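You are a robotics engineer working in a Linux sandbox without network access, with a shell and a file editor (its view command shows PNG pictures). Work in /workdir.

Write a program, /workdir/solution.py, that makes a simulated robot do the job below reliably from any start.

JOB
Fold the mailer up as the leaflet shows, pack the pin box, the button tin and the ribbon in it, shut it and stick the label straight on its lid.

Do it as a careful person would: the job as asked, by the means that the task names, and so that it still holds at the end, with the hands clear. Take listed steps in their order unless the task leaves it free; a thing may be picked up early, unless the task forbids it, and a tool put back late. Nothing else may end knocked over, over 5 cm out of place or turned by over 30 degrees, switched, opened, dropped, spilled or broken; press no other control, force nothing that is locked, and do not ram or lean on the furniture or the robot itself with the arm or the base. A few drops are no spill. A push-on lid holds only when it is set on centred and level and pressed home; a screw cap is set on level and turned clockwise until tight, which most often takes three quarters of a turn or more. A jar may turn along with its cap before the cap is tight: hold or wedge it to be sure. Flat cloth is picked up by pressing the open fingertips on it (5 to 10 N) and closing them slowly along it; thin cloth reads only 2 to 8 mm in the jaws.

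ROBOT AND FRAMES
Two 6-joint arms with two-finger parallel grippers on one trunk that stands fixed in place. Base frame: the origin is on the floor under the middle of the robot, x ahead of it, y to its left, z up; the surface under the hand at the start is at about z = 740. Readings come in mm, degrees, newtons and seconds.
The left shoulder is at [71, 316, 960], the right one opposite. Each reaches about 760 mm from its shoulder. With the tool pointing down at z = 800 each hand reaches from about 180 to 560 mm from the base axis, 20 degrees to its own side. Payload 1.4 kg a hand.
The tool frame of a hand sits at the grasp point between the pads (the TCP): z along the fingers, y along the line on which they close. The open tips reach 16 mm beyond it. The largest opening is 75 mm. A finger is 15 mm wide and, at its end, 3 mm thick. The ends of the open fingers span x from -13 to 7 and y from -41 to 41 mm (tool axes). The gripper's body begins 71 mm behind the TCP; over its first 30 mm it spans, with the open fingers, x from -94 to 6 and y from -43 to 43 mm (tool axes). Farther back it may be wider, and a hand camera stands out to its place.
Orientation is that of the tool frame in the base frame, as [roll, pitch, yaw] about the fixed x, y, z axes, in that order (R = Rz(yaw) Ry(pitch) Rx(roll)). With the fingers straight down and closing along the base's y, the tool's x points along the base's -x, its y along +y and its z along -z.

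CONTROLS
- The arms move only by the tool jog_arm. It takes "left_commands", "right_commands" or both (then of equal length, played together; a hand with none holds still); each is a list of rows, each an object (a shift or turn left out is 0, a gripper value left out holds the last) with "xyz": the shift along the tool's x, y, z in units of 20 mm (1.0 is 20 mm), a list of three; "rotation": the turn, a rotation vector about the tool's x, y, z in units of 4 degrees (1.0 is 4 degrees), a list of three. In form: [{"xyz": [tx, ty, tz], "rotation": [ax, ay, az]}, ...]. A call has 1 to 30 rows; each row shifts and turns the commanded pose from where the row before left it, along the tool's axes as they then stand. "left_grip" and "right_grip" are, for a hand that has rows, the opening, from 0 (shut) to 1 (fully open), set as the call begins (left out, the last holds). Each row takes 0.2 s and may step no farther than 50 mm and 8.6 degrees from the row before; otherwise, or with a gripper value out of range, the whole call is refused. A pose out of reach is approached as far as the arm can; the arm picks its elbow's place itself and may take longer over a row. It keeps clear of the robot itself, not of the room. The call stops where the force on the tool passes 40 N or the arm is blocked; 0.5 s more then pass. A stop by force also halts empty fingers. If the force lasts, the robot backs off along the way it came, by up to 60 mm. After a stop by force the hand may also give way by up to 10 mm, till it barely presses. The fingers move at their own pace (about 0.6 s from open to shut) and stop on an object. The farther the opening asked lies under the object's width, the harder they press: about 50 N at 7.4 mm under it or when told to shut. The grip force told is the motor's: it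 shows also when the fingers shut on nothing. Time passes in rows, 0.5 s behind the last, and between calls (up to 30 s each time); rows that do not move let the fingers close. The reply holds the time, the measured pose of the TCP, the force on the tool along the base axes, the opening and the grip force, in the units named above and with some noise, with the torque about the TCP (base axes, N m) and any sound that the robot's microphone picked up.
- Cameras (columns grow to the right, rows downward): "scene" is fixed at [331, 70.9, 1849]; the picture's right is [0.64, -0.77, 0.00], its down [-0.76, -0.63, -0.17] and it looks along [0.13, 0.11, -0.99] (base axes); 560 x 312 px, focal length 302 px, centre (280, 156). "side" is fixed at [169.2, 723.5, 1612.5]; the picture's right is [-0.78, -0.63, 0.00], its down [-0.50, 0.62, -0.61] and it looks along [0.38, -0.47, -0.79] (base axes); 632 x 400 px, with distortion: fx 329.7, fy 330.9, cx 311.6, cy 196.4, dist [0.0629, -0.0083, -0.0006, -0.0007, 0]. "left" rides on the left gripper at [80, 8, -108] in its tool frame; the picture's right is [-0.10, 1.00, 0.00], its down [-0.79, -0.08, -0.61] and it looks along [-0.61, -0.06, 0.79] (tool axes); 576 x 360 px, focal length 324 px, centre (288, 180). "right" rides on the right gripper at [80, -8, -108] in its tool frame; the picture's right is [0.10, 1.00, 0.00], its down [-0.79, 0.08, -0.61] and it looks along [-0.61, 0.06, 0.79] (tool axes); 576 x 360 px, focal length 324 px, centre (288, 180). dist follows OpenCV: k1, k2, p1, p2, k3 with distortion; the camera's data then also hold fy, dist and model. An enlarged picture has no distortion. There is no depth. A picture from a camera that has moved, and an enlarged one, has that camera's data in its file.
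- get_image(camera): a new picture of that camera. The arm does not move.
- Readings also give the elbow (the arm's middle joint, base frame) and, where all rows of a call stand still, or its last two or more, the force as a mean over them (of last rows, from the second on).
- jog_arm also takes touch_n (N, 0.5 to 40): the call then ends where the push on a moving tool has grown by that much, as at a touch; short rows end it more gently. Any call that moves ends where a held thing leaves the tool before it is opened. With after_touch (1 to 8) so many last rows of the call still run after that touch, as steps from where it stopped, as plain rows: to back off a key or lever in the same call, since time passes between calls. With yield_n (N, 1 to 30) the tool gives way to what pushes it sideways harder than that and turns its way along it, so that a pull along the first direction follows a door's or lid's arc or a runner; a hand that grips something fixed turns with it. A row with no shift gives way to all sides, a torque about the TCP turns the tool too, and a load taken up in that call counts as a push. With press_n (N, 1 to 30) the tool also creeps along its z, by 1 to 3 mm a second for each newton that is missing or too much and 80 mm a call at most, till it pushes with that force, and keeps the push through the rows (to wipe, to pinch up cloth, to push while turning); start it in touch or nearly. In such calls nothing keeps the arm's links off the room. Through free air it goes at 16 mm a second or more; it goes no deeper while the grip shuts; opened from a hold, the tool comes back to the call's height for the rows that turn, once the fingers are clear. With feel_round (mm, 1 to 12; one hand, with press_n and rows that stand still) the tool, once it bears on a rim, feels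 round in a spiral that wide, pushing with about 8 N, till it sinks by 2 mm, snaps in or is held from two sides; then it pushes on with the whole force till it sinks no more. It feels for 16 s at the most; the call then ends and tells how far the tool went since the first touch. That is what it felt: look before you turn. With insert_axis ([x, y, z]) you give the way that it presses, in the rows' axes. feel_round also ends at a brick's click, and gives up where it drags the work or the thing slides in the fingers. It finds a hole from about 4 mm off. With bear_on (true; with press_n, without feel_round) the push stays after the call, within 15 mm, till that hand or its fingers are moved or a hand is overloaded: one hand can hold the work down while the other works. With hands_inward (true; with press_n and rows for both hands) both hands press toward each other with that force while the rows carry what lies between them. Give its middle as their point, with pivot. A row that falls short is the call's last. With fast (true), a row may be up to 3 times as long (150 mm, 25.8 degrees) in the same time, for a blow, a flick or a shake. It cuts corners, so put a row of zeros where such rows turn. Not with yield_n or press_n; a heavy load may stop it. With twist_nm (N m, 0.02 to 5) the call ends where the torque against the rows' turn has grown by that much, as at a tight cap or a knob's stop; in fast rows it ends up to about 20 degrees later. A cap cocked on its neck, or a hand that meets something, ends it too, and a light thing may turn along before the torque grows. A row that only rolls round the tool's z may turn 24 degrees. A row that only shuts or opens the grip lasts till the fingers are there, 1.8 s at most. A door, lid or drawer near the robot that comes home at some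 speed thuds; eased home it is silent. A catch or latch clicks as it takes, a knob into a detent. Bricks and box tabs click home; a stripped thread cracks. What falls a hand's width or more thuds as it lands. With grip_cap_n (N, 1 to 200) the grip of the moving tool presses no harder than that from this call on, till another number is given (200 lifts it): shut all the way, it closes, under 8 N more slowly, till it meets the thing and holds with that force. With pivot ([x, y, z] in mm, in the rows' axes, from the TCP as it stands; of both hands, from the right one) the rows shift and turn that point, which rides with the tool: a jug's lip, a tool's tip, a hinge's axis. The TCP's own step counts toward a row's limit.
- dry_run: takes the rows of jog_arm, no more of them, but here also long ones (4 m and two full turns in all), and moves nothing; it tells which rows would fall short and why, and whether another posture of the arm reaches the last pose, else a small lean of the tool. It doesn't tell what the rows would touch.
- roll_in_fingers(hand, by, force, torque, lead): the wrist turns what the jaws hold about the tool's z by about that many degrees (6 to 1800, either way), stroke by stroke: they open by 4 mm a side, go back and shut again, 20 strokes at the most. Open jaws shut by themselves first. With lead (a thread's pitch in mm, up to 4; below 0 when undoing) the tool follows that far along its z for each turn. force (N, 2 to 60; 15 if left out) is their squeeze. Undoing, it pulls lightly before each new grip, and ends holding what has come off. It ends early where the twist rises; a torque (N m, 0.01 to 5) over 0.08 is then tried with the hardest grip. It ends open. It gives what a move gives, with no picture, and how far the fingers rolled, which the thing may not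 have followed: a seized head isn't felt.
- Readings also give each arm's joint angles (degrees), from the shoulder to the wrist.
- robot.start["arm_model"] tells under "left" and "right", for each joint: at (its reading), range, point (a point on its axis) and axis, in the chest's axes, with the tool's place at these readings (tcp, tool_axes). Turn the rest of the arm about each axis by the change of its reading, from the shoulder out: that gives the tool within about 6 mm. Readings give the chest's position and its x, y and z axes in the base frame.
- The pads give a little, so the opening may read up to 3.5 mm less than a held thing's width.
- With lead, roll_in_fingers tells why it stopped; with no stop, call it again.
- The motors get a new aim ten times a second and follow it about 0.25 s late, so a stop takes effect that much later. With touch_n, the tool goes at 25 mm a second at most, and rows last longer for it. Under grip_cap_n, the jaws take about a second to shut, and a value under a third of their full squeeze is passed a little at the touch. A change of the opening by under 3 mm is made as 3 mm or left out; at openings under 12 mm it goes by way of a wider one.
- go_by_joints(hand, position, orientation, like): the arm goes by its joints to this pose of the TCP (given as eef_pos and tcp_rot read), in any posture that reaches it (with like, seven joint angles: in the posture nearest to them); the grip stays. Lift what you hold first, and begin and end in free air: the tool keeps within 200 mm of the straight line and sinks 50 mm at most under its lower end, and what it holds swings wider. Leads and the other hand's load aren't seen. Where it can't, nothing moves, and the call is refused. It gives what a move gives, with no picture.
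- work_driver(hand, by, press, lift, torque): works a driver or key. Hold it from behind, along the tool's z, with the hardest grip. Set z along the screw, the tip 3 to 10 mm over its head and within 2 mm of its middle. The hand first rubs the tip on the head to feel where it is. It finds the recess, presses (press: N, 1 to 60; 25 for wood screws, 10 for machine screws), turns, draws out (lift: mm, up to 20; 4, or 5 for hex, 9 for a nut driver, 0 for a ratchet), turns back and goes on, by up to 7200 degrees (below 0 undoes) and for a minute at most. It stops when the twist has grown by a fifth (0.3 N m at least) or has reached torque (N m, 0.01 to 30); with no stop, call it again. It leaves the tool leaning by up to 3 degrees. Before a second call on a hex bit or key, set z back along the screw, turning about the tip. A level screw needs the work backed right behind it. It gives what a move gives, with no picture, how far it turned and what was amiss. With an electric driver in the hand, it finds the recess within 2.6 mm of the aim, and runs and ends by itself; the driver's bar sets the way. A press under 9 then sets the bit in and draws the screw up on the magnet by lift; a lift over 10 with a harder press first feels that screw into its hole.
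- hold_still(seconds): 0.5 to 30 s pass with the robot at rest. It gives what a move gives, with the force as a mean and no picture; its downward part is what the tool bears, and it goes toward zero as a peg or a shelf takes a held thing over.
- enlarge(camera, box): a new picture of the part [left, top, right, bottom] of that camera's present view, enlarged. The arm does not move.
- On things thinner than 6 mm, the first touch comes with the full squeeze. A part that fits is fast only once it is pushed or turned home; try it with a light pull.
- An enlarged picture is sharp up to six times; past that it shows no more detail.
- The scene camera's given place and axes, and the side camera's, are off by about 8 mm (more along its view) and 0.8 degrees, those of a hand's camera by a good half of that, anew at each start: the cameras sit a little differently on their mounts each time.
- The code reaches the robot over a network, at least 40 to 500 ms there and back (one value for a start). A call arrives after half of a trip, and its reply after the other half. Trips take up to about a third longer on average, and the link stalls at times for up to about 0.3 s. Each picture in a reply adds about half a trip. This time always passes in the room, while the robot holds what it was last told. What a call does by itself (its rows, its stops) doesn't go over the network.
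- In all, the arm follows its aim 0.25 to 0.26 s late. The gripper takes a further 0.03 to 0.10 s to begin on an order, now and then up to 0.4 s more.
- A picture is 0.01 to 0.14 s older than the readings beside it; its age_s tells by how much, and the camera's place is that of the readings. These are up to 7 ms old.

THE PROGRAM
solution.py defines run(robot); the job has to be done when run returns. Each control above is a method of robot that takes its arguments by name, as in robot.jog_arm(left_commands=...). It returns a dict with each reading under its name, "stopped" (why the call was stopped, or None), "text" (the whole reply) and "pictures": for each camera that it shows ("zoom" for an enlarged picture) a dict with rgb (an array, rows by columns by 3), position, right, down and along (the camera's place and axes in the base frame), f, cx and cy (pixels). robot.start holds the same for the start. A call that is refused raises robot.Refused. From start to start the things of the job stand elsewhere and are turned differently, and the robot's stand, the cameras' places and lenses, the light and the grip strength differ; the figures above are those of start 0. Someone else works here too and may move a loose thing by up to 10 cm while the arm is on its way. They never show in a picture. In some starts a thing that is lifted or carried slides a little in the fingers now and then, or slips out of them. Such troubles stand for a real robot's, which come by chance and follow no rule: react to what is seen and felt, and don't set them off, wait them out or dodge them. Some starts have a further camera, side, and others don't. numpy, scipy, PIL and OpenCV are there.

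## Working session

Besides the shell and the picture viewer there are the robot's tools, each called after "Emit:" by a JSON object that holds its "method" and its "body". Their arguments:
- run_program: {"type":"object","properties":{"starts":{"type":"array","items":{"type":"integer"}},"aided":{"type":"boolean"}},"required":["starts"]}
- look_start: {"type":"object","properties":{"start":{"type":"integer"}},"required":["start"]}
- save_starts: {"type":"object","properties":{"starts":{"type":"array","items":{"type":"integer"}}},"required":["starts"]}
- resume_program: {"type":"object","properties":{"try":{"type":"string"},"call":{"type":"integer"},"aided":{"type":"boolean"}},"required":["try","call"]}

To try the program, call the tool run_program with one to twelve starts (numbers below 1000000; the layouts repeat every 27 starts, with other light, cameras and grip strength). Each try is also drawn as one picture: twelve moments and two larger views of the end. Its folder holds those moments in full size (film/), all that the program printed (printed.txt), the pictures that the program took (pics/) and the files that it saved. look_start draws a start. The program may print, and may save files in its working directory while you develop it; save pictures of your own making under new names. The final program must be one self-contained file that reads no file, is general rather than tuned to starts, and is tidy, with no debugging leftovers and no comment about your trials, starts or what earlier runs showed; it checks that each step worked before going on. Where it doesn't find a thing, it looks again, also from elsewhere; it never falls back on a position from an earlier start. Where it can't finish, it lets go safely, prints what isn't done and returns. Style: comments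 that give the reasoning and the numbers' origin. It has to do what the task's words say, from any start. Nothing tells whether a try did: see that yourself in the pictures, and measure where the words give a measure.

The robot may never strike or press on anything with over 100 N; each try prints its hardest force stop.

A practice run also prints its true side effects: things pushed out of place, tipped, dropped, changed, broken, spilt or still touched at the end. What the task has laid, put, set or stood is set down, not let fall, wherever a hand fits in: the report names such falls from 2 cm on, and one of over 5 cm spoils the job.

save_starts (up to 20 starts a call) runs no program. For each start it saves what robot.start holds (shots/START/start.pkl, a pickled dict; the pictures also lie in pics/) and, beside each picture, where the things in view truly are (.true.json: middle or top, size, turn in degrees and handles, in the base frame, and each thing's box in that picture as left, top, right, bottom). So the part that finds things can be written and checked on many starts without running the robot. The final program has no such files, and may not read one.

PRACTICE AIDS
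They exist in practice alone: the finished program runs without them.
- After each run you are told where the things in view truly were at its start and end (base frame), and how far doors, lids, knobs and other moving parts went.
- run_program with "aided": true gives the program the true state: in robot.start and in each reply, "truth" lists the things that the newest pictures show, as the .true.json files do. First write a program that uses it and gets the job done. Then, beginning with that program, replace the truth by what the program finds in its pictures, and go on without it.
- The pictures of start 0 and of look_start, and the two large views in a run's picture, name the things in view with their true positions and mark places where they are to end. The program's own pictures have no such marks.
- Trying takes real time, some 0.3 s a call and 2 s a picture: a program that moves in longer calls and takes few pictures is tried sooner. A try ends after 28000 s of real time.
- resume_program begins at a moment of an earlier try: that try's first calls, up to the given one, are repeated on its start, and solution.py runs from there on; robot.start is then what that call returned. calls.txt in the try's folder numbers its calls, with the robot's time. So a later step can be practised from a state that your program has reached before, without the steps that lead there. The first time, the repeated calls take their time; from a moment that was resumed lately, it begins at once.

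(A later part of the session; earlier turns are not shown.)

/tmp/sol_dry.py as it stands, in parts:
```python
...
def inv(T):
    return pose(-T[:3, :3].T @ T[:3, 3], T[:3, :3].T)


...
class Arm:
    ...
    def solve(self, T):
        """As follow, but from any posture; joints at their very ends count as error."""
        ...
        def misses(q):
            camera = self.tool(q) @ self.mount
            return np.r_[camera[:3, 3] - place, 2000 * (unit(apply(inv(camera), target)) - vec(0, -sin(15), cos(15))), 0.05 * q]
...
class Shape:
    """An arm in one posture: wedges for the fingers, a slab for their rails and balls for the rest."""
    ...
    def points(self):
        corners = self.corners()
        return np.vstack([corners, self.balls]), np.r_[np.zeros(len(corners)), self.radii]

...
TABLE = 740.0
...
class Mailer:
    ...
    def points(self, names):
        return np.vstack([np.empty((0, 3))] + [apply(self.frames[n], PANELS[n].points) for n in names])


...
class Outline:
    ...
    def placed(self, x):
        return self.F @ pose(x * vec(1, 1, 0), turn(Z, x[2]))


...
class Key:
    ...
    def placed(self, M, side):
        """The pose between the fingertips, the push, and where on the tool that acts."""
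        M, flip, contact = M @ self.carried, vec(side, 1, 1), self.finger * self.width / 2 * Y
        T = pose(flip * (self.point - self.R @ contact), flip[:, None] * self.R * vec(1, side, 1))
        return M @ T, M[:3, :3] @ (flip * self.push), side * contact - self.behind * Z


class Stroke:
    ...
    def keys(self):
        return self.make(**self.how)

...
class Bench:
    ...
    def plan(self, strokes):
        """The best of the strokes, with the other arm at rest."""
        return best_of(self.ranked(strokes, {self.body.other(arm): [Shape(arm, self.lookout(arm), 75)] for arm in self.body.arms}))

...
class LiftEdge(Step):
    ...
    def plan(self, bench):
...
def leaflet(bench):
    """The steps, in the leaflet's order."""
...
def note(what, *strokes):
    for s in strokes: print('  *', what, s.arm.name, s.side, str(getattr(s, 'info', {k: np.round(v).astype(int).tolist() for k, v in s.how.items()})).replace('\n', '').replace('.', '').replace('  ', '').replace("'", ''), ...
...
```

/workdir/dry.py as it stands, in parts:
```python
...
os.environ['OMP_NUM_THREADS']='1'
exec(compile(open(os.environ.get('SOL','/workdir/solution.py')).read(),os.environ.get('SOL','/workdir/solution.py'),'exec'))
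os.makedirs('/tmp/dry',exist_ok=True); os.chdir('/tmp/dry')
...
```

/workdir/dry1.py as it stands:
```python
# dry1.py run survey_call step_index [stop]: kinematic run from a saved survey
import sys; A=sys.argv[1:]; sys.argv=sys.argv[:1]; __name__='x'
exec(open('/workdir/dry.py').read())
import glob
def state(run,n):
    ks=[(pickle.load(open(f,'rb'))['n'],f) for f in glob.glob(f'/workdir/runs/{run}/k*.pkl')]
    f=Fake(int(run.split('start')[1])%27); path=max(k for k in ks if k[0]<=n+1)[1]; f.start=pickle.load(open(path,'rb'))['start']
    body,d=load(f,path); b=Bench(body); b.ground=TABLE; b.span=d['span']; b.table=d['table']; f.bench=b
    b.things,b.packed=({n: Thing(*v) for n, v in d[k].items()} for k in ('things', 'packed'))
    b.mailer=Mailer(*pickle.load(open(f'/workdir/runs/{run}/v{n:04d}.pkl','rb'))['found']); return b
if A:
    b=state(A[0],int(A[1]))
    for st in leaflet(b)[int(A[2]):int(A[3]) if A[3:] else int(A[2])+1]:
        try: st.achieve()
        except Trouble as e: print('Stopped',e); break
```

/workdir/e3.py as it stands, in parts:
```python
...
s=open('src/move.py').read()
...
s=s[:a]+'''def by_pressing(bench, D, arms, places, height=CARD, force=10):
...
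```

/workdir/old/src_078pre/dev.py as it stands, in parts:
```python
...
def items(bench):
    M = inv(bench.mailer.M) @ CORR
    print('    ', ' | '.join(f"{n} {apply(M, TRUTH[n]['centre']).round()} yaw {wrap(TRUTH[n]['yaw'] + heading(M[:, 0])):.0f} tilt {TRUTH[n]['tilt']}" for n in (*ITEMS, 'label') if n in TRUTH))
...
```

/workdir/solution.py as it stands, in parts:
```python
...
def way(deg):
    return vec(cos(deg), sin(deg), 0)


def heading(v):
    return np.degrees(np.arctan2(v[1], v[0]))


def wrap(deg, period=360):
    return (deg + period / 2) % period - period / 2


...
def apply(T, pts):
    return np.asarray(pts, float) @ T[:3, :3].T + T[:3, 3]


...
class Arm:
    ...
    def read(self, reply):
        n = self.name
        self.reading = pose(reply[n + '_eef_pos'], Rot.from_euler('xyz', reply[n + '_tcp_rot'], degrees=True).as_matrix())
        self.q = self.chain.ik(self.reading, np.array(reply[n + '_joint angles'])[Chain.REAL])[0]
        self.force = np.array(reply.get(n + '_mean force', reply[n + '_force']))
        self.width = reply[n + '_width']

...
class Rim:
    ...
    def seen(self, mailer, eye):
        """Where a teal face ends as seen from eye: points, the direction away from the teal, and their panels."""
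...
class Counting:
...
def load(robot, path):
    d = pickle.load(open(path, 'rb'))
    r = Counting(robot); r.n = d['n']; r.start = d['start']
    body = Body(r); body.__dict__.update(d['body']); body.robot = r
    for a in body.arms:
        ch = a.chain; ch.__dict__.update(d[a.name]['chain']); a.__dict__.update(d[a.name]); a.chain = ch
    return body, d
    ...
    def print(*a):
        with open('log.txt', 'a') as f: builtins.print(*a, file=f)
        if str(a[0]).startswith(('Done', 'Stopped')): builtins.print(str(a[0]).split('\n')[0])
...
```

```bash
cd /workdir && cat > t24.py <<'E'
exec(open('solution.py').read())
import glob
ims=[];seen=set()
for f in sorted(glob.glob('runs/08[58]*/k00.pkl')+glob.glob('runs/090*/k00.pkl')):
    n=int(f.split('start')[1].split('/')[0])
    if n in seen: continue
    seen.add(n)
    d=pickle.load(open(f,'rb')); h=d['table'][:,0]; e=np.roll(h,-1,0)-h; L=np.linalg.norm(e,axis=1); a=np.degrees(np.arctan2(e[:,1],e[:,0]))
    lf=d['things']['leaflet'][0]; fd=d['things']['feeder'][0]; ly=heading(lf[:,0])+90
    yaw=max(np.arange(-35,35,.5),key=lambda y:(L*np.exp(-(wrap(a-y,90)/2.5)**2)).sum())
    r=way(yaw-90)[:2]; far=(h@r).max(); fw=way(yaw)[:2]
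    print(n,n%27,'yaw',yaw,'leaf',round(ly-yaw),'edge',round(far),'len',round(np.ptp(h@r)),'leaf->edge',round(far-lf[:2,3]@r),'feeder->edge',round(far-fd[:2,3]@r),'front',round((h@fw).min()))
    im=np.full((200,260,3),255,np.uint8); P=lambda p:np.int32(np.c_[130-p[:,1]/8,170-p[:,0]/8])
    cv2.polylines(im,[P(h)],True,0); cv2.polylines(im,[P(np.array([far*r,far*r+1000*fw]))],False,(0,0,255)); cv2.polylines(im,[P(np.array([[170,380],[170,-380],[-80,-380],[-80,380]]))],True,(255,0,0))
    cv2.circle(im,tuple(P(fd[None,:2,3])[0].tolist()),7,(0,150,0)); cv2.polylines(im,[P(apply(lf,[260*X,-260*X]))],False,(0,150,0)); cv2.putText(im,str(n),(0,12),0,.4,0); ims.append(im)
ims+=[ims[0]*0]*(-len(ims)%6); cv2.imwrite('m1.png',np.vstack([np.hstack(ims[i:i+6]) for i in range(0,len(ims),6)]))
E
python3 t24.py
```

```text
113 5 yaw 2.5 leaf -12 edge 451 len 1100 leaf->edge 468 feeder->edge 249 front 226
119 11 yaw 16.0 leaf -3 edge 552 len 1193 leaf->edge 544 feeder->edge 353 front 272
200 11 yaw 16.0 leaf -4 edge 460 len 1099 leaf->edge 453 feeder->edge 260 front 272
201 12 yaw -29.0 leaf 24 edge 527 len 1221 leaf->edge 556 feeder->edge 316 front 86
202 13 yaw 5.5 leaf 1 edge 656 len 1179 leaf->edge 604 feeder->edge 268 front 228
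203 14 yaw 12.0 leaf -2 edge 587 len 1185 leaf->edge 586 feeder->edge 228 front 256
204 15 yaw 12.0 leaf -1 edge 673 len 1172 leaf->edge 588 feeder->edge 267 front 271
205 16 yaw -4.0 leaf 30 edge 455 len 1197 leaf->edge 549 feeder->edge 272 front 150
206 17 yaw 1.5 leaf -13 edge 666 len 1189 leaf->edge 585 feeder->edge 293 front 293
207 18 yaw -6.0 leaf 10 edge 517 len 1176 leaf->edge 589 feeder->edge 295 front 250
208 19 yaw -8.0 leaf 16 edge 313 len 1044 leaf->edge 480 feeder->edge 154 front 164
209 20 yaw 5.0 leaf -16 edge 533 len 1197 leaf->edge 583 feeder->edge 348 front 130
297 0 yaw 4.0 leaf -12 edge 439 len 1119 leaf->edge 526 feeder->edge 192 front 293
298 1 yaw 1.0 leaf -4 edge 649 len 1188 leaf->edge 714 feeder->edge 359 front 162
299 2 yaw 5.0 leaf 18 edge 636 len 1192 leaf->edge 635 feeder->edge 298 front 222
301 4 yaw 12.0 leaf -12 edge 612 len 1128 leaf->edge 615 feeder->edge 249 front 99
303 6 yaw -5.0 leaf 9 edge 621 len 1180 leaf->edge 566 feeder->edge 316 front 293
304 7 yaw 13.5 leaf -2 edge 493 len 1188 leaf->edge 529 feeder->edge 244 front 245
306 9 yaw 2.5 leaf 17 edge 481 len 1184 leaf->edge 686 feeder->edge 241 front 123
307 10 yaw -10.5 leaf 7 edge 405 len 987 leaf->edge 413 feeder->edge 285 front 219
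310 13 yaw 4.0 leaf 0 edge 572 len 1107 leaf->edge 564 feeder->edge 200 front 226
312 15 yaw 12.0 leaf -5 edge 693 len 1192 leaf->edge 681 feeder->edge 285 front 271
302 5 yaw -13.5 leaf 4 edge 377 len 1197 leaf->edge 594 feeder->edge 332 front 169
315 18 yaw -1.0 leaf 4 edge 523 len 1160 leaf->edge 538 feeder->edge 253 front 224
316 19 yaw 5.0 leaf 3 edge 563 len 1178 leaf->edge 568 feeder->edge 266 front 218
317 20 yaw 4.0 leaf -15 edge 450 len 1115 leaf->edge 513 feeder->edge 274 front 134
321 24 yaw -2.5 leaf 6 edge 475 len 1172 leaf->edge 576 feeder->edge 311 front 143
322 25 yaw -13.0 leaf -17 edge 496 len 1170 leaf->edge 604 feeder->edge 268 front 161
323 26 yaw -20.5 leaf -1 edge 478 len 1065 leaf->edge 527 feeder->edge 239 front 131
```

View /workdir/m1.png

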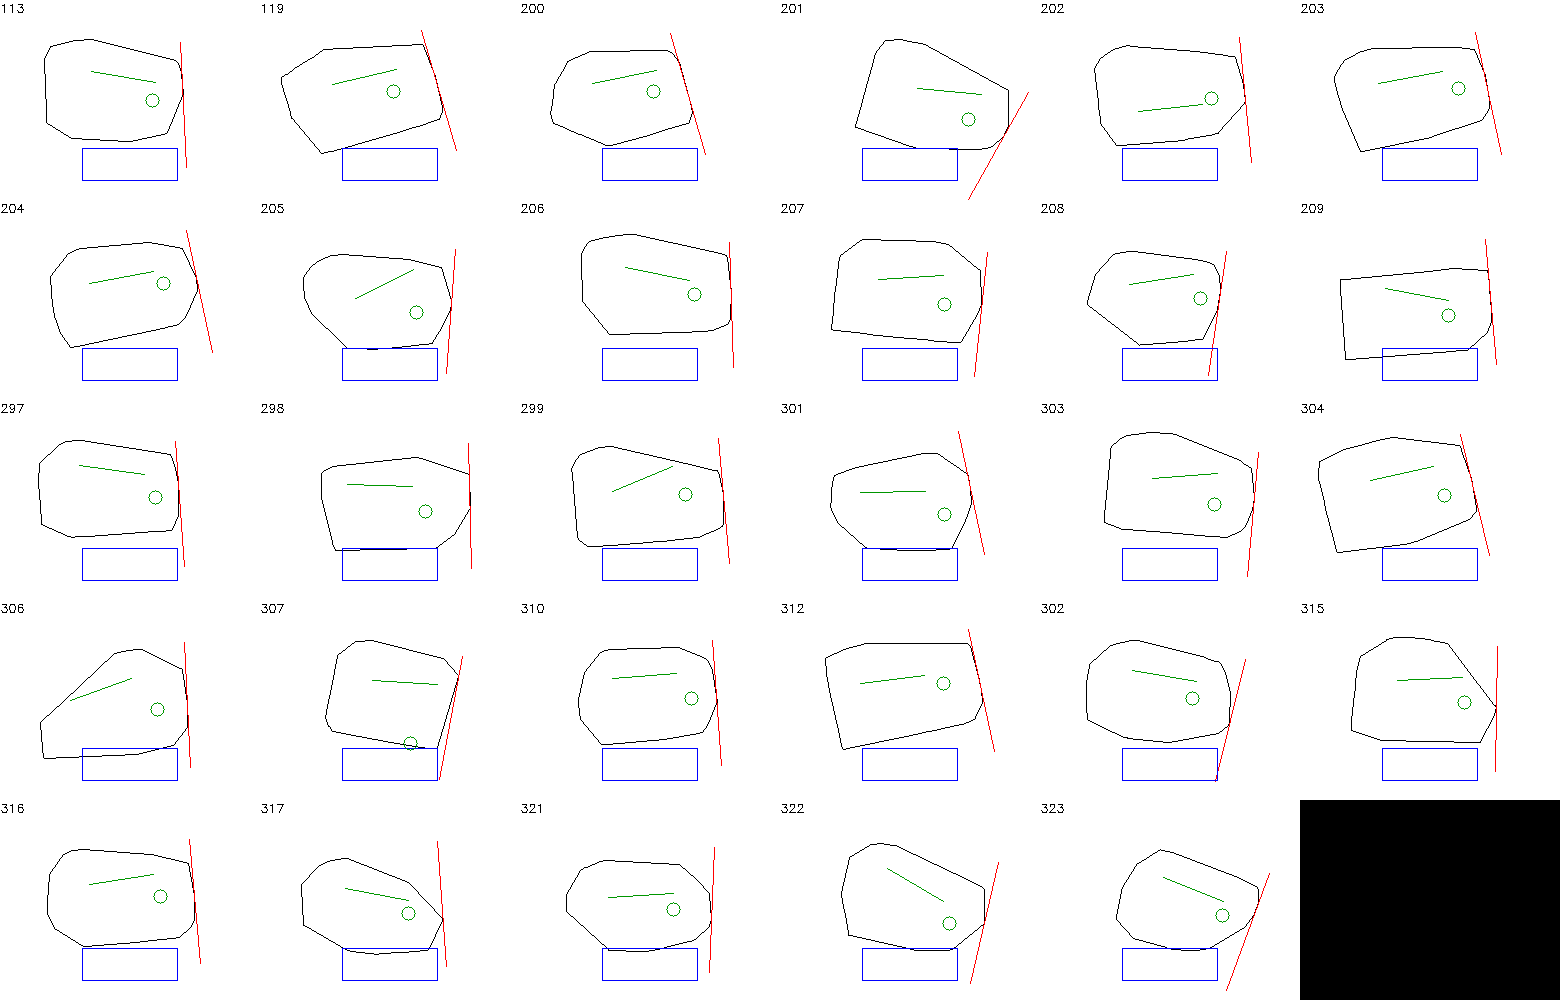

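```bash
cd /workdir && cat > t25.py <<'E'
exec(open('dry1.py').read())
for run,n in (('090_start302',341),('090_start323',0),('090_start321',0)):
    if not n:
        L=open(f'/workdir/runs/{run}/log.txt').read().split('the force on')[0]; n=int(re.findall(r'<(\d+)>[^\n]*\|',L)[-1])
    b=state(run,n); st=leaflet(b)[3]; p=st.plan(b); s=p[1]; note('',s)
    for k in s.keys[:3]:
        q,_=s.arm.solve(k.placed(b.mailer.M,s.side)[0]); sh=Shape(s.arm,q,k.width); pts,r=sh.points(); o=np.argsort(pts[:,2]-r)[:3]
        print(' ',q.round(),[(apply(inv(sh.T),pts[i]).round().tolist(),round(pts[i,2]-r[i]-TABLE)) for i in o],pts[o[0]].round())
E
python3 t25.py | cut -c1-220; ls runs/090_start302/pics | grep -E "^0?34[2-6]"; cat pv
```

```text
  *  right 1 (32, 1, array([[ 43, 133,78], [ 14, -42, -14]]), -1) trunk:9 table:5 card:4
  [ 31.  37. 166. -79.  56. -76.] [([6.0, 27.0, 0.0], 0), ([-6.0, 27.0, 0.0], 6), ([6.0, 30.0, -24.0], 10)] [311. -91. 740.]
  [ 40.  37. 161. -77.  63. -70.] [([6.0, 27.0, -0.0], -1), ([-6.0, 27.0, -0.0], 5), ([6.0, 30.0, -24.0], 9)] [314. -49. 739.]
  [ 38.  34. 160. -73.  62. -70.] [([6.0, 4.0, 0.0], 23), ([-6.0, 4.0, 0.0], 29), ([6.0, -4.0, -0.0], 30)] [337. -45. 763.]
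  *  left -1 (32, 1, array([[ 42, 143,84], [ 25, -52, -17]]), 3) reach:9 trunk:6 table:9 card:5 aimtrunk:9
  [ 26.  28. 169. -58.  56. -90.] [([6.0, -27.0, 0.0], 0), ([-6.0, -27.0, 0.0], 5), ([6.0, -31.0, -24.0], 12)] [288. 128. 740.]
  [ 36.  29. 164. -59.  63. -82.] [([6.0, -27.0, 0.0], 0), ([-6.0, -27.0, 0.0], 4), ([6.0, -30.0, -24.0], 12)] [294.  86. 740.]
  [ 35.  25. 161. -52.  62. -83.] [([6.0, -5.0, -0.0], 26), ([-6.0, -4.0, -0.0], 31), ([6.0, 4.0, 0.0], 32)] [321.  78. 766.]
  *  right 1 (32, 1, array([[ 51, 152,89], [ 27, -62, -27]]), -2) trunk:7 card:4
  [ 30.  20. 161. -35.  52. -91.] [([6.0, 27.0, 0.0], 4), ([-6.0, 27.0, 0.0], 10), ([6.0, 30.0, -24.0], 18)] [269. -94. 744.]
  [ 38.  24. 157. -39.  57. -83.] [([6.0, 27.0, -0.0], 2), ([-6.0, 27.0, -0.0], 8), ([6.0, 30.0, -24.0], 16)] [270. -52. 742.]
  [ 36.  20. 153. -31.  56. -85.] [([6.0, 4.0, -0.0], 30), ([6.0, -4.0, 0.0], 35), ([-6.0, 4.0, 0.0], 36)] [303. -40. 770.]
343_zoom.json
343_zoom.png
344_zoom.json
344_zoom.png
#!/usr/bin/env python3
# pv cols scale RUN/call ...   (pictures of those calls -> m1.png; for resumed runs counts from the end)
import sys,glob,os,subprocess
fs=[]
for a in sys.argv[3:]:
    r,n=a.split('/'); calls=[int(l.split()[0]) for l in open(f'runs/{r}/calls.txt') if l.split()[-1] in ('enlarge','get_image')]
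    pics=sorted(glob.glob(f'runs/{r}/pics/*.png'),key=lambda f:int(os.path.basename(f).split('_')[0]))
    fs.append(pics[calls.index(int(n))-len(calls)])
if os.path.exists('m1.png'): os.remove('m1.png')
subprocess.run(['python3','mont.py','m1.png',*sys.argv[1:3],*fs])
```

```bash
cd /workdir && f(){ awk '/== shut the lid/{p=1} /== lay/{p=0} p' runs/090_start$1/log.txt | grep -v " scene " | sed -E 's/ ([rl][fb]e|[RL][OTI]|F)=[-0-9()]+//g; s/heard.*//; s/ +/ /g; s/\.[0-9]//g' | cut -c1-130; }; echo 299; f 299 | head -26; echo 316; f 316 | sed -n '2,3p;9,16p'
```

```text
299
== shut the lid #0 call 949 real 2356 cpu 138
 * 2 left -1 {u: 0, pitch: 46} 
 * 2 right 1 {v: -20, toward: 0, tilt: 45} 
 <953> 02 at [441. 15.] -85 err -0 -0 -0 
 [975] 4 [ 0. -16 146] [-2 -0 -5] tip [ -4 -16 149] w 44 f [-0 -1 -4. ]: LID=16 T=91 rw=93 lw=92 | M 0 1 0 
 [977] 0 [ 0. -31 130] [-2 -0 -5] tip [ -6 -34 129] w 44 f [ 0 -1 -3]: LID=32 T=91 rw=93 lw=92 | M 0 1 0 
 [984] 5 [ 0. -43 110] [ 2 1 -0] tip [ 0 -46 110] w 43 f [3. 1 1]: LID=45 T=87 rw=93 lw=92 | M 0 1 0 
 [991] 5 [ 0. -40. 105] [-2 3 -6] tip [ 0 -38 106. ] w 40 f [-1 2. -4]: LID=46 T=102 rw=93 lw=92 | M 0 1 -0 
 [996] 3 [ 0. -36. 100] [ 0 2 -2] tip [ 1 -38. 99. ] w 36 f [ 1. 1 -1. ]: LID=49 T=107 rw=93 lw=92 | M 0 1 -0 
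 [998] 0 [ 0. -31 96] [ 0 3. -2. ] tip [ 1 -31 98] w 32 f [-1 4 -3]: LID=48 T=119 rw=93 lw=92 | M 0 1 -0 
 [1004] 4 [ 0. -35 85] [-0 2. -3] tip [ -0. -34 87] w 32 f [-2 3 -6]: LID=52 T=122 rw=93 lw=92 | M 0 1 -0 
 [1006] 0 [ 0. -37 73] [-0 2 -3] tip [ 0 -37 73] w 32 f [-0 2 -3]: LID=62 T=120 rw=93 lw=92 | M 0 1 -0 
 [1011] [ 0. -24. 68] [ 0. -0. -14.] tip [-7 -7 80] w 40 f [ 1 -2 -12]: LID=79 T=99 rw=93 lw=92 | M 0 1 -0 
 <1020> 01 at [441. 15.] -85 err -0 -0 0 | B=91 LID=79 T=90(99) rw=94 lw=93
== shut the lid #1 call 1020 real 2509 cpu 141
 * 0 left -1 {u: 0, pitch: 30} 
 * 0 right 1 {v: -20, toward: 0, tilt: 45} 
 <1024> 05 at [441. 15.] -85 err -0 -1 -0 
 [1043] [ 0. -24. 67.] [ 0. -0. -14.] tip [ 2 -26 83. ] w 39 f [ -3 1 -20]: LID=80 T=98 rw=93 lw=91 | M 0 0 0 
 <1052> 02 at [441. 15.] -85 err -0 -0 0 | B=91 LID=80 T=90(98) rw=94 lw=93
== shut the lid #2 call 1052 real 2571 cpu 144
 * 0 left -1 {u: 0, pitch: 30} 
 * 0 right 1 {v: -20, toward: 0, tilt: 45} 
 <1056> 01 at [441. 15.] -85 err -0 -0 -0 
 [1076] [ 0. -24. 67.] [ 0. -0. -14.] tip [ 1 -26 83] w 39 f [ -3 2 -21]: LID=80 T=98 rw=93 lw=91 | M 0 0 0 
 <1085> 01 at [442. 15.] -85 err -0 -0 -0 | B=90 LID=80 T=90(98) rw=94 lw=93
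316
 * 5 right 1 {u: 20, pitch: 46} reach:6
 * 5 left -1 {v: -20, toward: 0, tilt: 45} 
== shut the lid #1 call 1293 real 3386 cpu 228
 * 1 right 1 {u: 0, pitch: 38} 
 * 1 left -1 {v: -20, toward: 0, tilt: 45} 
 <1297> 07 at [441. -15.] -93 err -0 -1 -0 
 [1315] 0 [ 0. -16 146. ] [ 0. -0 -1] tip [ -0 -16 147] w 44 f [-0 -0 -2]: LID=17 T=89 rw=93 lw=93 | M 0 0 -0 
 [1318] 1 [ 0. -31 129] [-1. -0 -3] tip [ -1 -31 132] w 44 f [-0 -1 -2]: LID=28 T=92 rw=93 lw=93 | M 0 0 -0 
 [1325] 5 [ 0. -43 110] [ 1. 0 -1. ] tip [ 1 -45 109] w 44 f [ 1. 0 -0]: LID=45 T=89 rw=93 lw=93 | M 0 0 -0 
 [1328] 1 [ 0. -39 104] [ 0 1 -2] tip [ 1 -39 105] w 40 f [ 0 1 -2]: LID=43 T=103 rw=93 lw=93 | M 0 0 -0 
```

```bash
cd /workdir && f(){ awk '/== shut the lid/{p=1} /== lay/{p=0} p' runs/090_start$1/log.txt | grep -v " scene " | sed -E 's/ ([rl][fb]e|[RL][OTI]|F)=[-0-9()]+//g; s/heard.*//; s/ +/ /g; s/\.[0-9]//g' | cut -c1-130; }; f 316 | sed -n '5,8p;17,24p'; grep -n "FLAP =\|WING =\|FRONT =" src/*.py; for r in 090_start{299,316,306,307,317,315,322,298} 088_start{297,301,303,310,312}; do python3 - <<E
import pickle,numpy as np
d=pickle.load(open('runs/$r/k19.pkl','rb')); print('$r',{k[:3]:v[0][:2,3].round().tolist() for k,v in sorted(d['packed'].items())},round(np.degrees(np.arctan2(*d['packed']['pin box'][0][1::-1,0]))))
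E
done; n=$(grep -E "ribbon (left|right) .* 743" runs/090_start299/log.txt | tail -1 | sed -E 's/ *\(([0-9]+).*/\1/'); m=$(grep -E "ribbon (left|right) .* 743" runs/090_start316/log.txt | tail -1 | sed -E 's/ *\(([0-9]+).*/\1/'); ./pv 3 0.8 090_start299/$n 090_start316/$m 090_start299/1019
```

```text
 [1274] 5 [ 20. -16 146] [-2 -4 -7] tip [ 20 -14 153] w 55 f [-2. -6 -5]: LID=4 T=61 rw=93 lw=93 | M 0 -0 -0 
 [1281] 5 [ 20. -31 130] [-3 -1 -8] tip [ 19 -23 142] w 55 f [-4. -2 -8]: LID=11 T=64 rw=93 lw=93 | M 0 -0 -0 
 TROUBLE the lid met something on its way down @do self.do(*make_room(self.bench, self.plan))
 <1292> 06 at [442. -15.] -93 err -0 -0 0 | B=92 T=68 rw=92 lw=94
 [1330] 0 [ 0. -35 99] [ 0 2 -2] tip [ 2 -33 101] w 36 f [-0 2 -3]: LID=44 T=113 rw=93 lw=93 | M 0 0 -0 
 [1337] 5 [ 0. -30 96] [-0 0 -3] tip [ 0. -29 98] w 29 f [-0 0 -4]: LID=47 T=131 rw=93 lw=93 | M 0 1 -0 
 [1339] 0 [ 0. -34 84] [-0 1 -3] tip [ 0 -35 84] w 30 f [-1 2 -4]: LID=55 T=122 rw=93 lw=93 | M 0 1 -0 
 [1341] 0 [ 0. -37 72] [-0 1 -3] tip [ 0 -37 72] w 30 f [-0 1 -2]: LID=63 T=122 rw=93 lw=93 | M 0 1 -0 
 [1346] [ 0. -24. 67] [ 0. -0. -14.] tip [ -0 -21 81] w 39 f [ -2 1 -18]: LID=79 T=99 rw=93 lw=92 | M 0 1 -0 
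 <1355> 07 at [436. -15.] -93 err -0 -5 0 | tip=10(0) B=96(91) LID=95(78) T=89(99) rw=92 lw=94
== shut the lid #2 call 1355 real 3487 cpu 230
 * 0 left -1 {u: 0, pitch: 30} 
src/see.py:92:WING = [(82.6, 112.8), (97.7, 116.6), (109.3, 124), (122.6, 137.3), (133.8, 152.8), (133.8, 179.7), (82.6, 197.4)]
src/see.py:93:FLAP = [(77.3, 205)] + quarter(55.3, 237, 22, 0, 90)
src/see.py:94:FRONT = quarter(0, -110, 10, 90, 0) + [(90.5, -110)]
090_start299 {'but': [-62.0, -7.0], 'pin': [55.0, -10.0], 'rib': [8.0, 11.0]} 86
090_start316 {'but': [-61.0, -7.0], 'pin': [53.0, -7.0], 'rib': [4.0, 16.0]} 88
090_start306 {'but': [-61.0, -11.0], 'pin': [57.0, -7.0], 'rib': [1.0, 10.0]} 86
090_start307 {'but': [-49.0, -14.0], 'pin': [50.0, -2.0], 'rib': [-5.0, 19.0]} -95
090_start317 {'but': [-45.0, -9.0], 'pin': [47.0, -4.0], 'rib': [0.0, 19.0]} 86
090_start315 {'but': [-47.0, -10.0], 'pin': [48.0, -7.0], 'rib': [-4.0, 18.0]} 85
090_start322 {'but': [-44.0, -6.0], 'pin': [50.0, 8.0], 'rib': [1.0, 22.0]} 90
090_start298 {'but': [-50.0, -13.0], 'pin': [44.0, -5.0], 'rib': [-5.0, 17.0]} 85
088_start297 {'but': [-57.0, -9.0], 'pin': [50.0, -4.0], 'rib': [-4.0, 19.0]} -95
088_start301 {'but': [-54.0, -9.0], 'pin': [53.0, -6.0], 'rib': [-1.0, 15.0]} 86
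088_start303 {'but': [-58.0, -8.0], 'pin': [52.0, -4.0], 'rib': [-4.0, 12.0]} 85
088_start310 {'but': [-58.0, -10.0], 'pin': [52.0, -3.0], 'rib': [-4.0, 15.0]} 85
088_start312 {'but': [-57.0, -7.0], 'pin': [55.0, -7.0], 'rib': [-3.0, 14.0]} 84
```

View /workdir/m1.png

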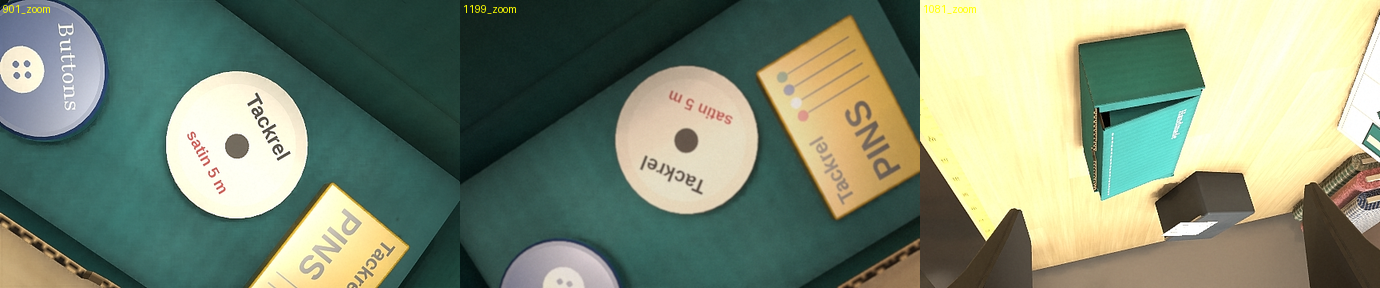

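```bash
cd /workdir && f(){ awk '/== pack the button/{p=1} /== pack the rib/{p=0} p' runs/$1/log.txt | grep -E "==|\*|down|tin (left|right)|TROUB" | sed -E 's/ ([rl][fb]e|[RL][OTI]|F|B)=[-0-9()]+//g; s/heard.*//; s/ +/ /g; s/\.[0-9] / /g; s/call.*//; s/at \[[^]]*\]//' | cut -c1-120; }; f 090_start299 | head -24; echo; f 090_start317 | head -12
```

```text
== pack the button tin #0 
 * 3 left 1 {place: [-47, -4], tilt: 0, roll: 0} card:3
 * 0 left 1 {turned: 105, tilt: 33} 
 (687) button tin left 0.64  by [ 0 -3. 0. ] err [-0 -3. ] 0.0
 [711] down [-46. -2 12.7] tip [-46 -4 14.2] w 44 f [ 0. 1. -2.5]: | M -0 -0 0 
 (721) button tin left 0.64  by [-3 5 0. ] err [-1 0.3] 0.0
== pack the button tin #0 
 * 21 left 1 {place: [-2, 21], tilt: 0, roll: 0} things:4 card:6
 * 10 left 1 {turned: 120, tilt: 33} things:-2 card:-3
 TROUBLE the jaws missed the button tin @do self.do(*strokes_of(direct(arm)), put)
 (805) button tin left 0.64  by [8 0 0. ] err [-1 0.7] 0.0
== pack the button tin #1 
 * 5 left 1 {place: [-47, -4], tilt: 0, roll: 3} things:0 card:3
 * 11 left 1 {turned: 120, tilt: 33} card:-3
 TROUBLE the jaws missed the button tin @do self.do(*strokes_of(direct(arm)), put)
== fold the right lid wing #0 
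 * 1 right 1 {first: 0, last: -25, tilt: 52, roll: 0} 
 * 1 left -1 {u: 55, slant: 35} 
== fold the left lid wing #0 
 * 0 left -1 {first: 0, last: -25, tilt: 60, roll: 0} 
 * 0 right 1 {u: 55, slant: 45} 
== fold the tuck flap #0 
 * 3 left -1 {u: 10, slant: 32, most: 116} reach:8
 * 3 right 1 {v: -20, toward: 0, tilt: 45} 

== pack the button tin #0 
 * 2 left 1 {place: [-47, -4], tilt: 0, roll: 0} card:3
 * 0 left 1 {turned: 105, tilt: 33} 
 (992) button tin left 0.67  by [ 0 -0 0. ] err [ 1. -1.2] -0.0
 [1017] down [-46. -2 12.7] tip [-47 -4. 12.4] w 43 f [-0 -0 -1.2]: | M 0 -0 0 
 (1027) button tin left 0.69  by [1 0. 0. ] err [0. 1.2] -0.0
== pack the button tin #0 
 * 10 left 1 {place: [-47, -8], tilt: 0, roll: 0} things:-2 card:1
 * 3 left 1 {turned: 105, tilt: 33} things:1 card:0
 [1160] down [-46. -6 12.6] tip [-47. -9 12.6] w 43 f [-0 1 -2.8]: | M -0 -1 0 
 (1169) button tin left 0.66  by [-2 1 0. ] err [-0 -1.1] -0.0
== fold the right lid wing #0 
```

```bash
cd /workdir && python3 - <<'E'
import pickle,numpy as np,re
for r in ['090_start%d'%i for i in (299,316,306,307,317,315,322,298)]:
    print(r[-3:],' -> '.join(' '.join(f"{k[0]}{v[0][0,3]:.0f},{v[0][1,3]:.0f}" for k,v in sorted(pickle.load(open(f'runs/{r}/k{n}.pkl','rb'))['packed'].items())) for n in (14,15,16)),re.findall(r'== pack the ribbon.*?(\{place.*?)\n',open(f'runs/{r}/log.txt').read(),re.S)[-1][8:].replace(', tilt','t').replace(', roll','r'))
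E
```

```text
299 p49,-9 -> b-49,-9 p49,-9 -> b-55,-10 p50,-8 r-1,7 [-2, 18]t: 0r: -3} things:1 card:4
316 p48,-7 -> b-46,-5 p47,-7 -> b-58,-10 p47,-5 r-7,16 [-2, 21]t: -3r: -3} things:-1 card:0
306 p50,-6 -> b-46,-6 p50,-6 -> b-61,-11 p48,-6 r-8,10 [-2, 18]t: -3r: -3} things:-0 card:1
307 p46,-3 -> b-46,-11 p46,-3 -> b-55,-15 p49,-3 r-5,16 [-5, 18]t: -3r: 0} things:-0 card:1
317 p46,-2 -> b-49,-3 p49,-2 -> b-54,-7 p54,-3 r-4,18 [-2, 21]t: -3r: -3} things:-0 card:1
315 p48,-6 -> b-44,-5 p48,-7 -> b-56,-9 p50,-4 r-6,16 [-2, 21]t: -3r: -3} things:-2 card:0
322 p49,-9 -> b-44,-6 p49,-12 -> b-54,-9 p52,-12 r-0,17 [-2, 21]t: -3r: -3} things:-1 card:-0
298 p51,-7 -> b-47,-6 p50,-8 -> b-55,-9 p53,-7 r-5,17 [-2, 21]t: 0r: -3} things:1 card:5
```

```bash
cd /workdir && for s in 298 322; do awk '/== lay/{p=1} p' runs/090_start$s/log.txt | sed -E 's/\| F=.*//; s/ +/ /g' | cut -c1-130 | head -9; done; echo; awk '/== fold in the right back/{p=1} p' runs/090_start321/log.txt | grep -v " scene " | sed -E 's/ +/ /g'| cut -c1-150 | head -4; echo;  awk '/== roll the left/{p=1} p' runs/090_start323/log.txt | grep -vE " scene |held thing" | sed -E 's/ +/ /g; s/ [rl][fb]e=[-0-9()]+//g'| cut -c1-150 | head -12
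```

```text
== lay the label on the lid #0 call 1388 real 3294 cpu 224
 (1389) label scene 0.87 at [ 438. -292. 815.] by [0. 0. 0.] err [ 0.3 -0.5] -0.7
 * 0.5 right 1 {dip: 30, camera: -1} 
 (1390) board scene 0.36 at [579. 294. 740.] by [-33.8 -14.8 2.2] err [-2.6 4.2] -0.4
 here inf free inf best 14.9 after 34
 * move [425. 50.] -75 x1.0 left 1 {u: 0, toward: 180, tilt: 0} card:8
 <1394> 0.47 at [485. 142.] -99 err 0.9 1.1 -0.2 
 <1409> 0.48 at [437. 50.] -91 err 0.1 1.1 -0.1 
 * move [425. 50.] -75 x1.0 left 1 {u: 0, toward: 180, tilt: 0} card:8
== lay the label on the lid #0 call 1368 real 3041 cpu 200
 (1369) label scene 0.87 at [ 330. -337. 815.] by [0. 0. 0.] err [-0.3 -1.1] -0.4
 * 6.6 right 1 {dip: 50, camera: -1} 
 (1370) board scene 0.35 at [561. 230. 740.] by [-0.2 -4.5 0.2] err [-4.7 -0.6] -0.2
 here inf free inf best 9.3 after 11
 * move [425. 50.] -75 x1.0 left 1 {u: 0, toward: 180, tilt: 0} card:3
 <1374> 0.48 at [427. 82.] -90 err 0.9 1.3 -0.2 
 <1388> 0.49 at [434. 50.] -87 err 1.2 1.2 0.0 
 * move [425. 50.] -75 x1.0 left 1 {u: 0, toward: 180, tilt: 0} card:2

== fold in the right back ear #0 call 574 real 1976 cpu 362
 here inf free 5.6 best inf after 54
 TROUBLE the hands have no room for it @make_room>strokes_of return strokes_of(here)
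 <581> 0.38 at [417. 79.] -105 err 0.1 -0.2 -0.2 | F=79 B=85 rfe=85 rbe=-16 lbe=-8 RI=22 LI=22

== roll the left inner wall over #0 call 929 real 2792 cpu 359
 (933) ribbon left 0.85 at [503. 79. 748.] by [ 0.5 -1.2 0. ] err [-0.4 -1.7] -0.0
 here inf free 8.4 best 9.0 after 3
 * move [365. 50.] -90 x1.0 left -1 {u: 55, tilt: 26} 
 <940> 0.59 at [371. 58.] -74 err 0.2 -0.1 -0.0 
 <953> 0.54 at [362. 52.] -89 err 0.2 0.7 0.2 | F=91 B=88 RO=90 LO=48 RT=80 RI=100 LI=18
 here 19.4 free 8.4 best 8.8 after 0
 * move [365. 50.] -90 x1.0 left -1 {u: 55, tilt: 34} card:8
 <957> 0.58 at [362. 52.] -89 err 0.0 0.8 0.0 
 <970> 0.54 at [363. 52.] -90 err 0.1 0.2 0.1 | F=91 B=88 RO=90 LO=48 RT=80 RI=100 LI=18
 * 14.9 left -1 {pitch: 42, v: 15} reach:-1 walls:3 card:1 touched:5 aimtrunk:-3
 * 14.9 right 1 {u: 55, tilt: 42} card:1
```

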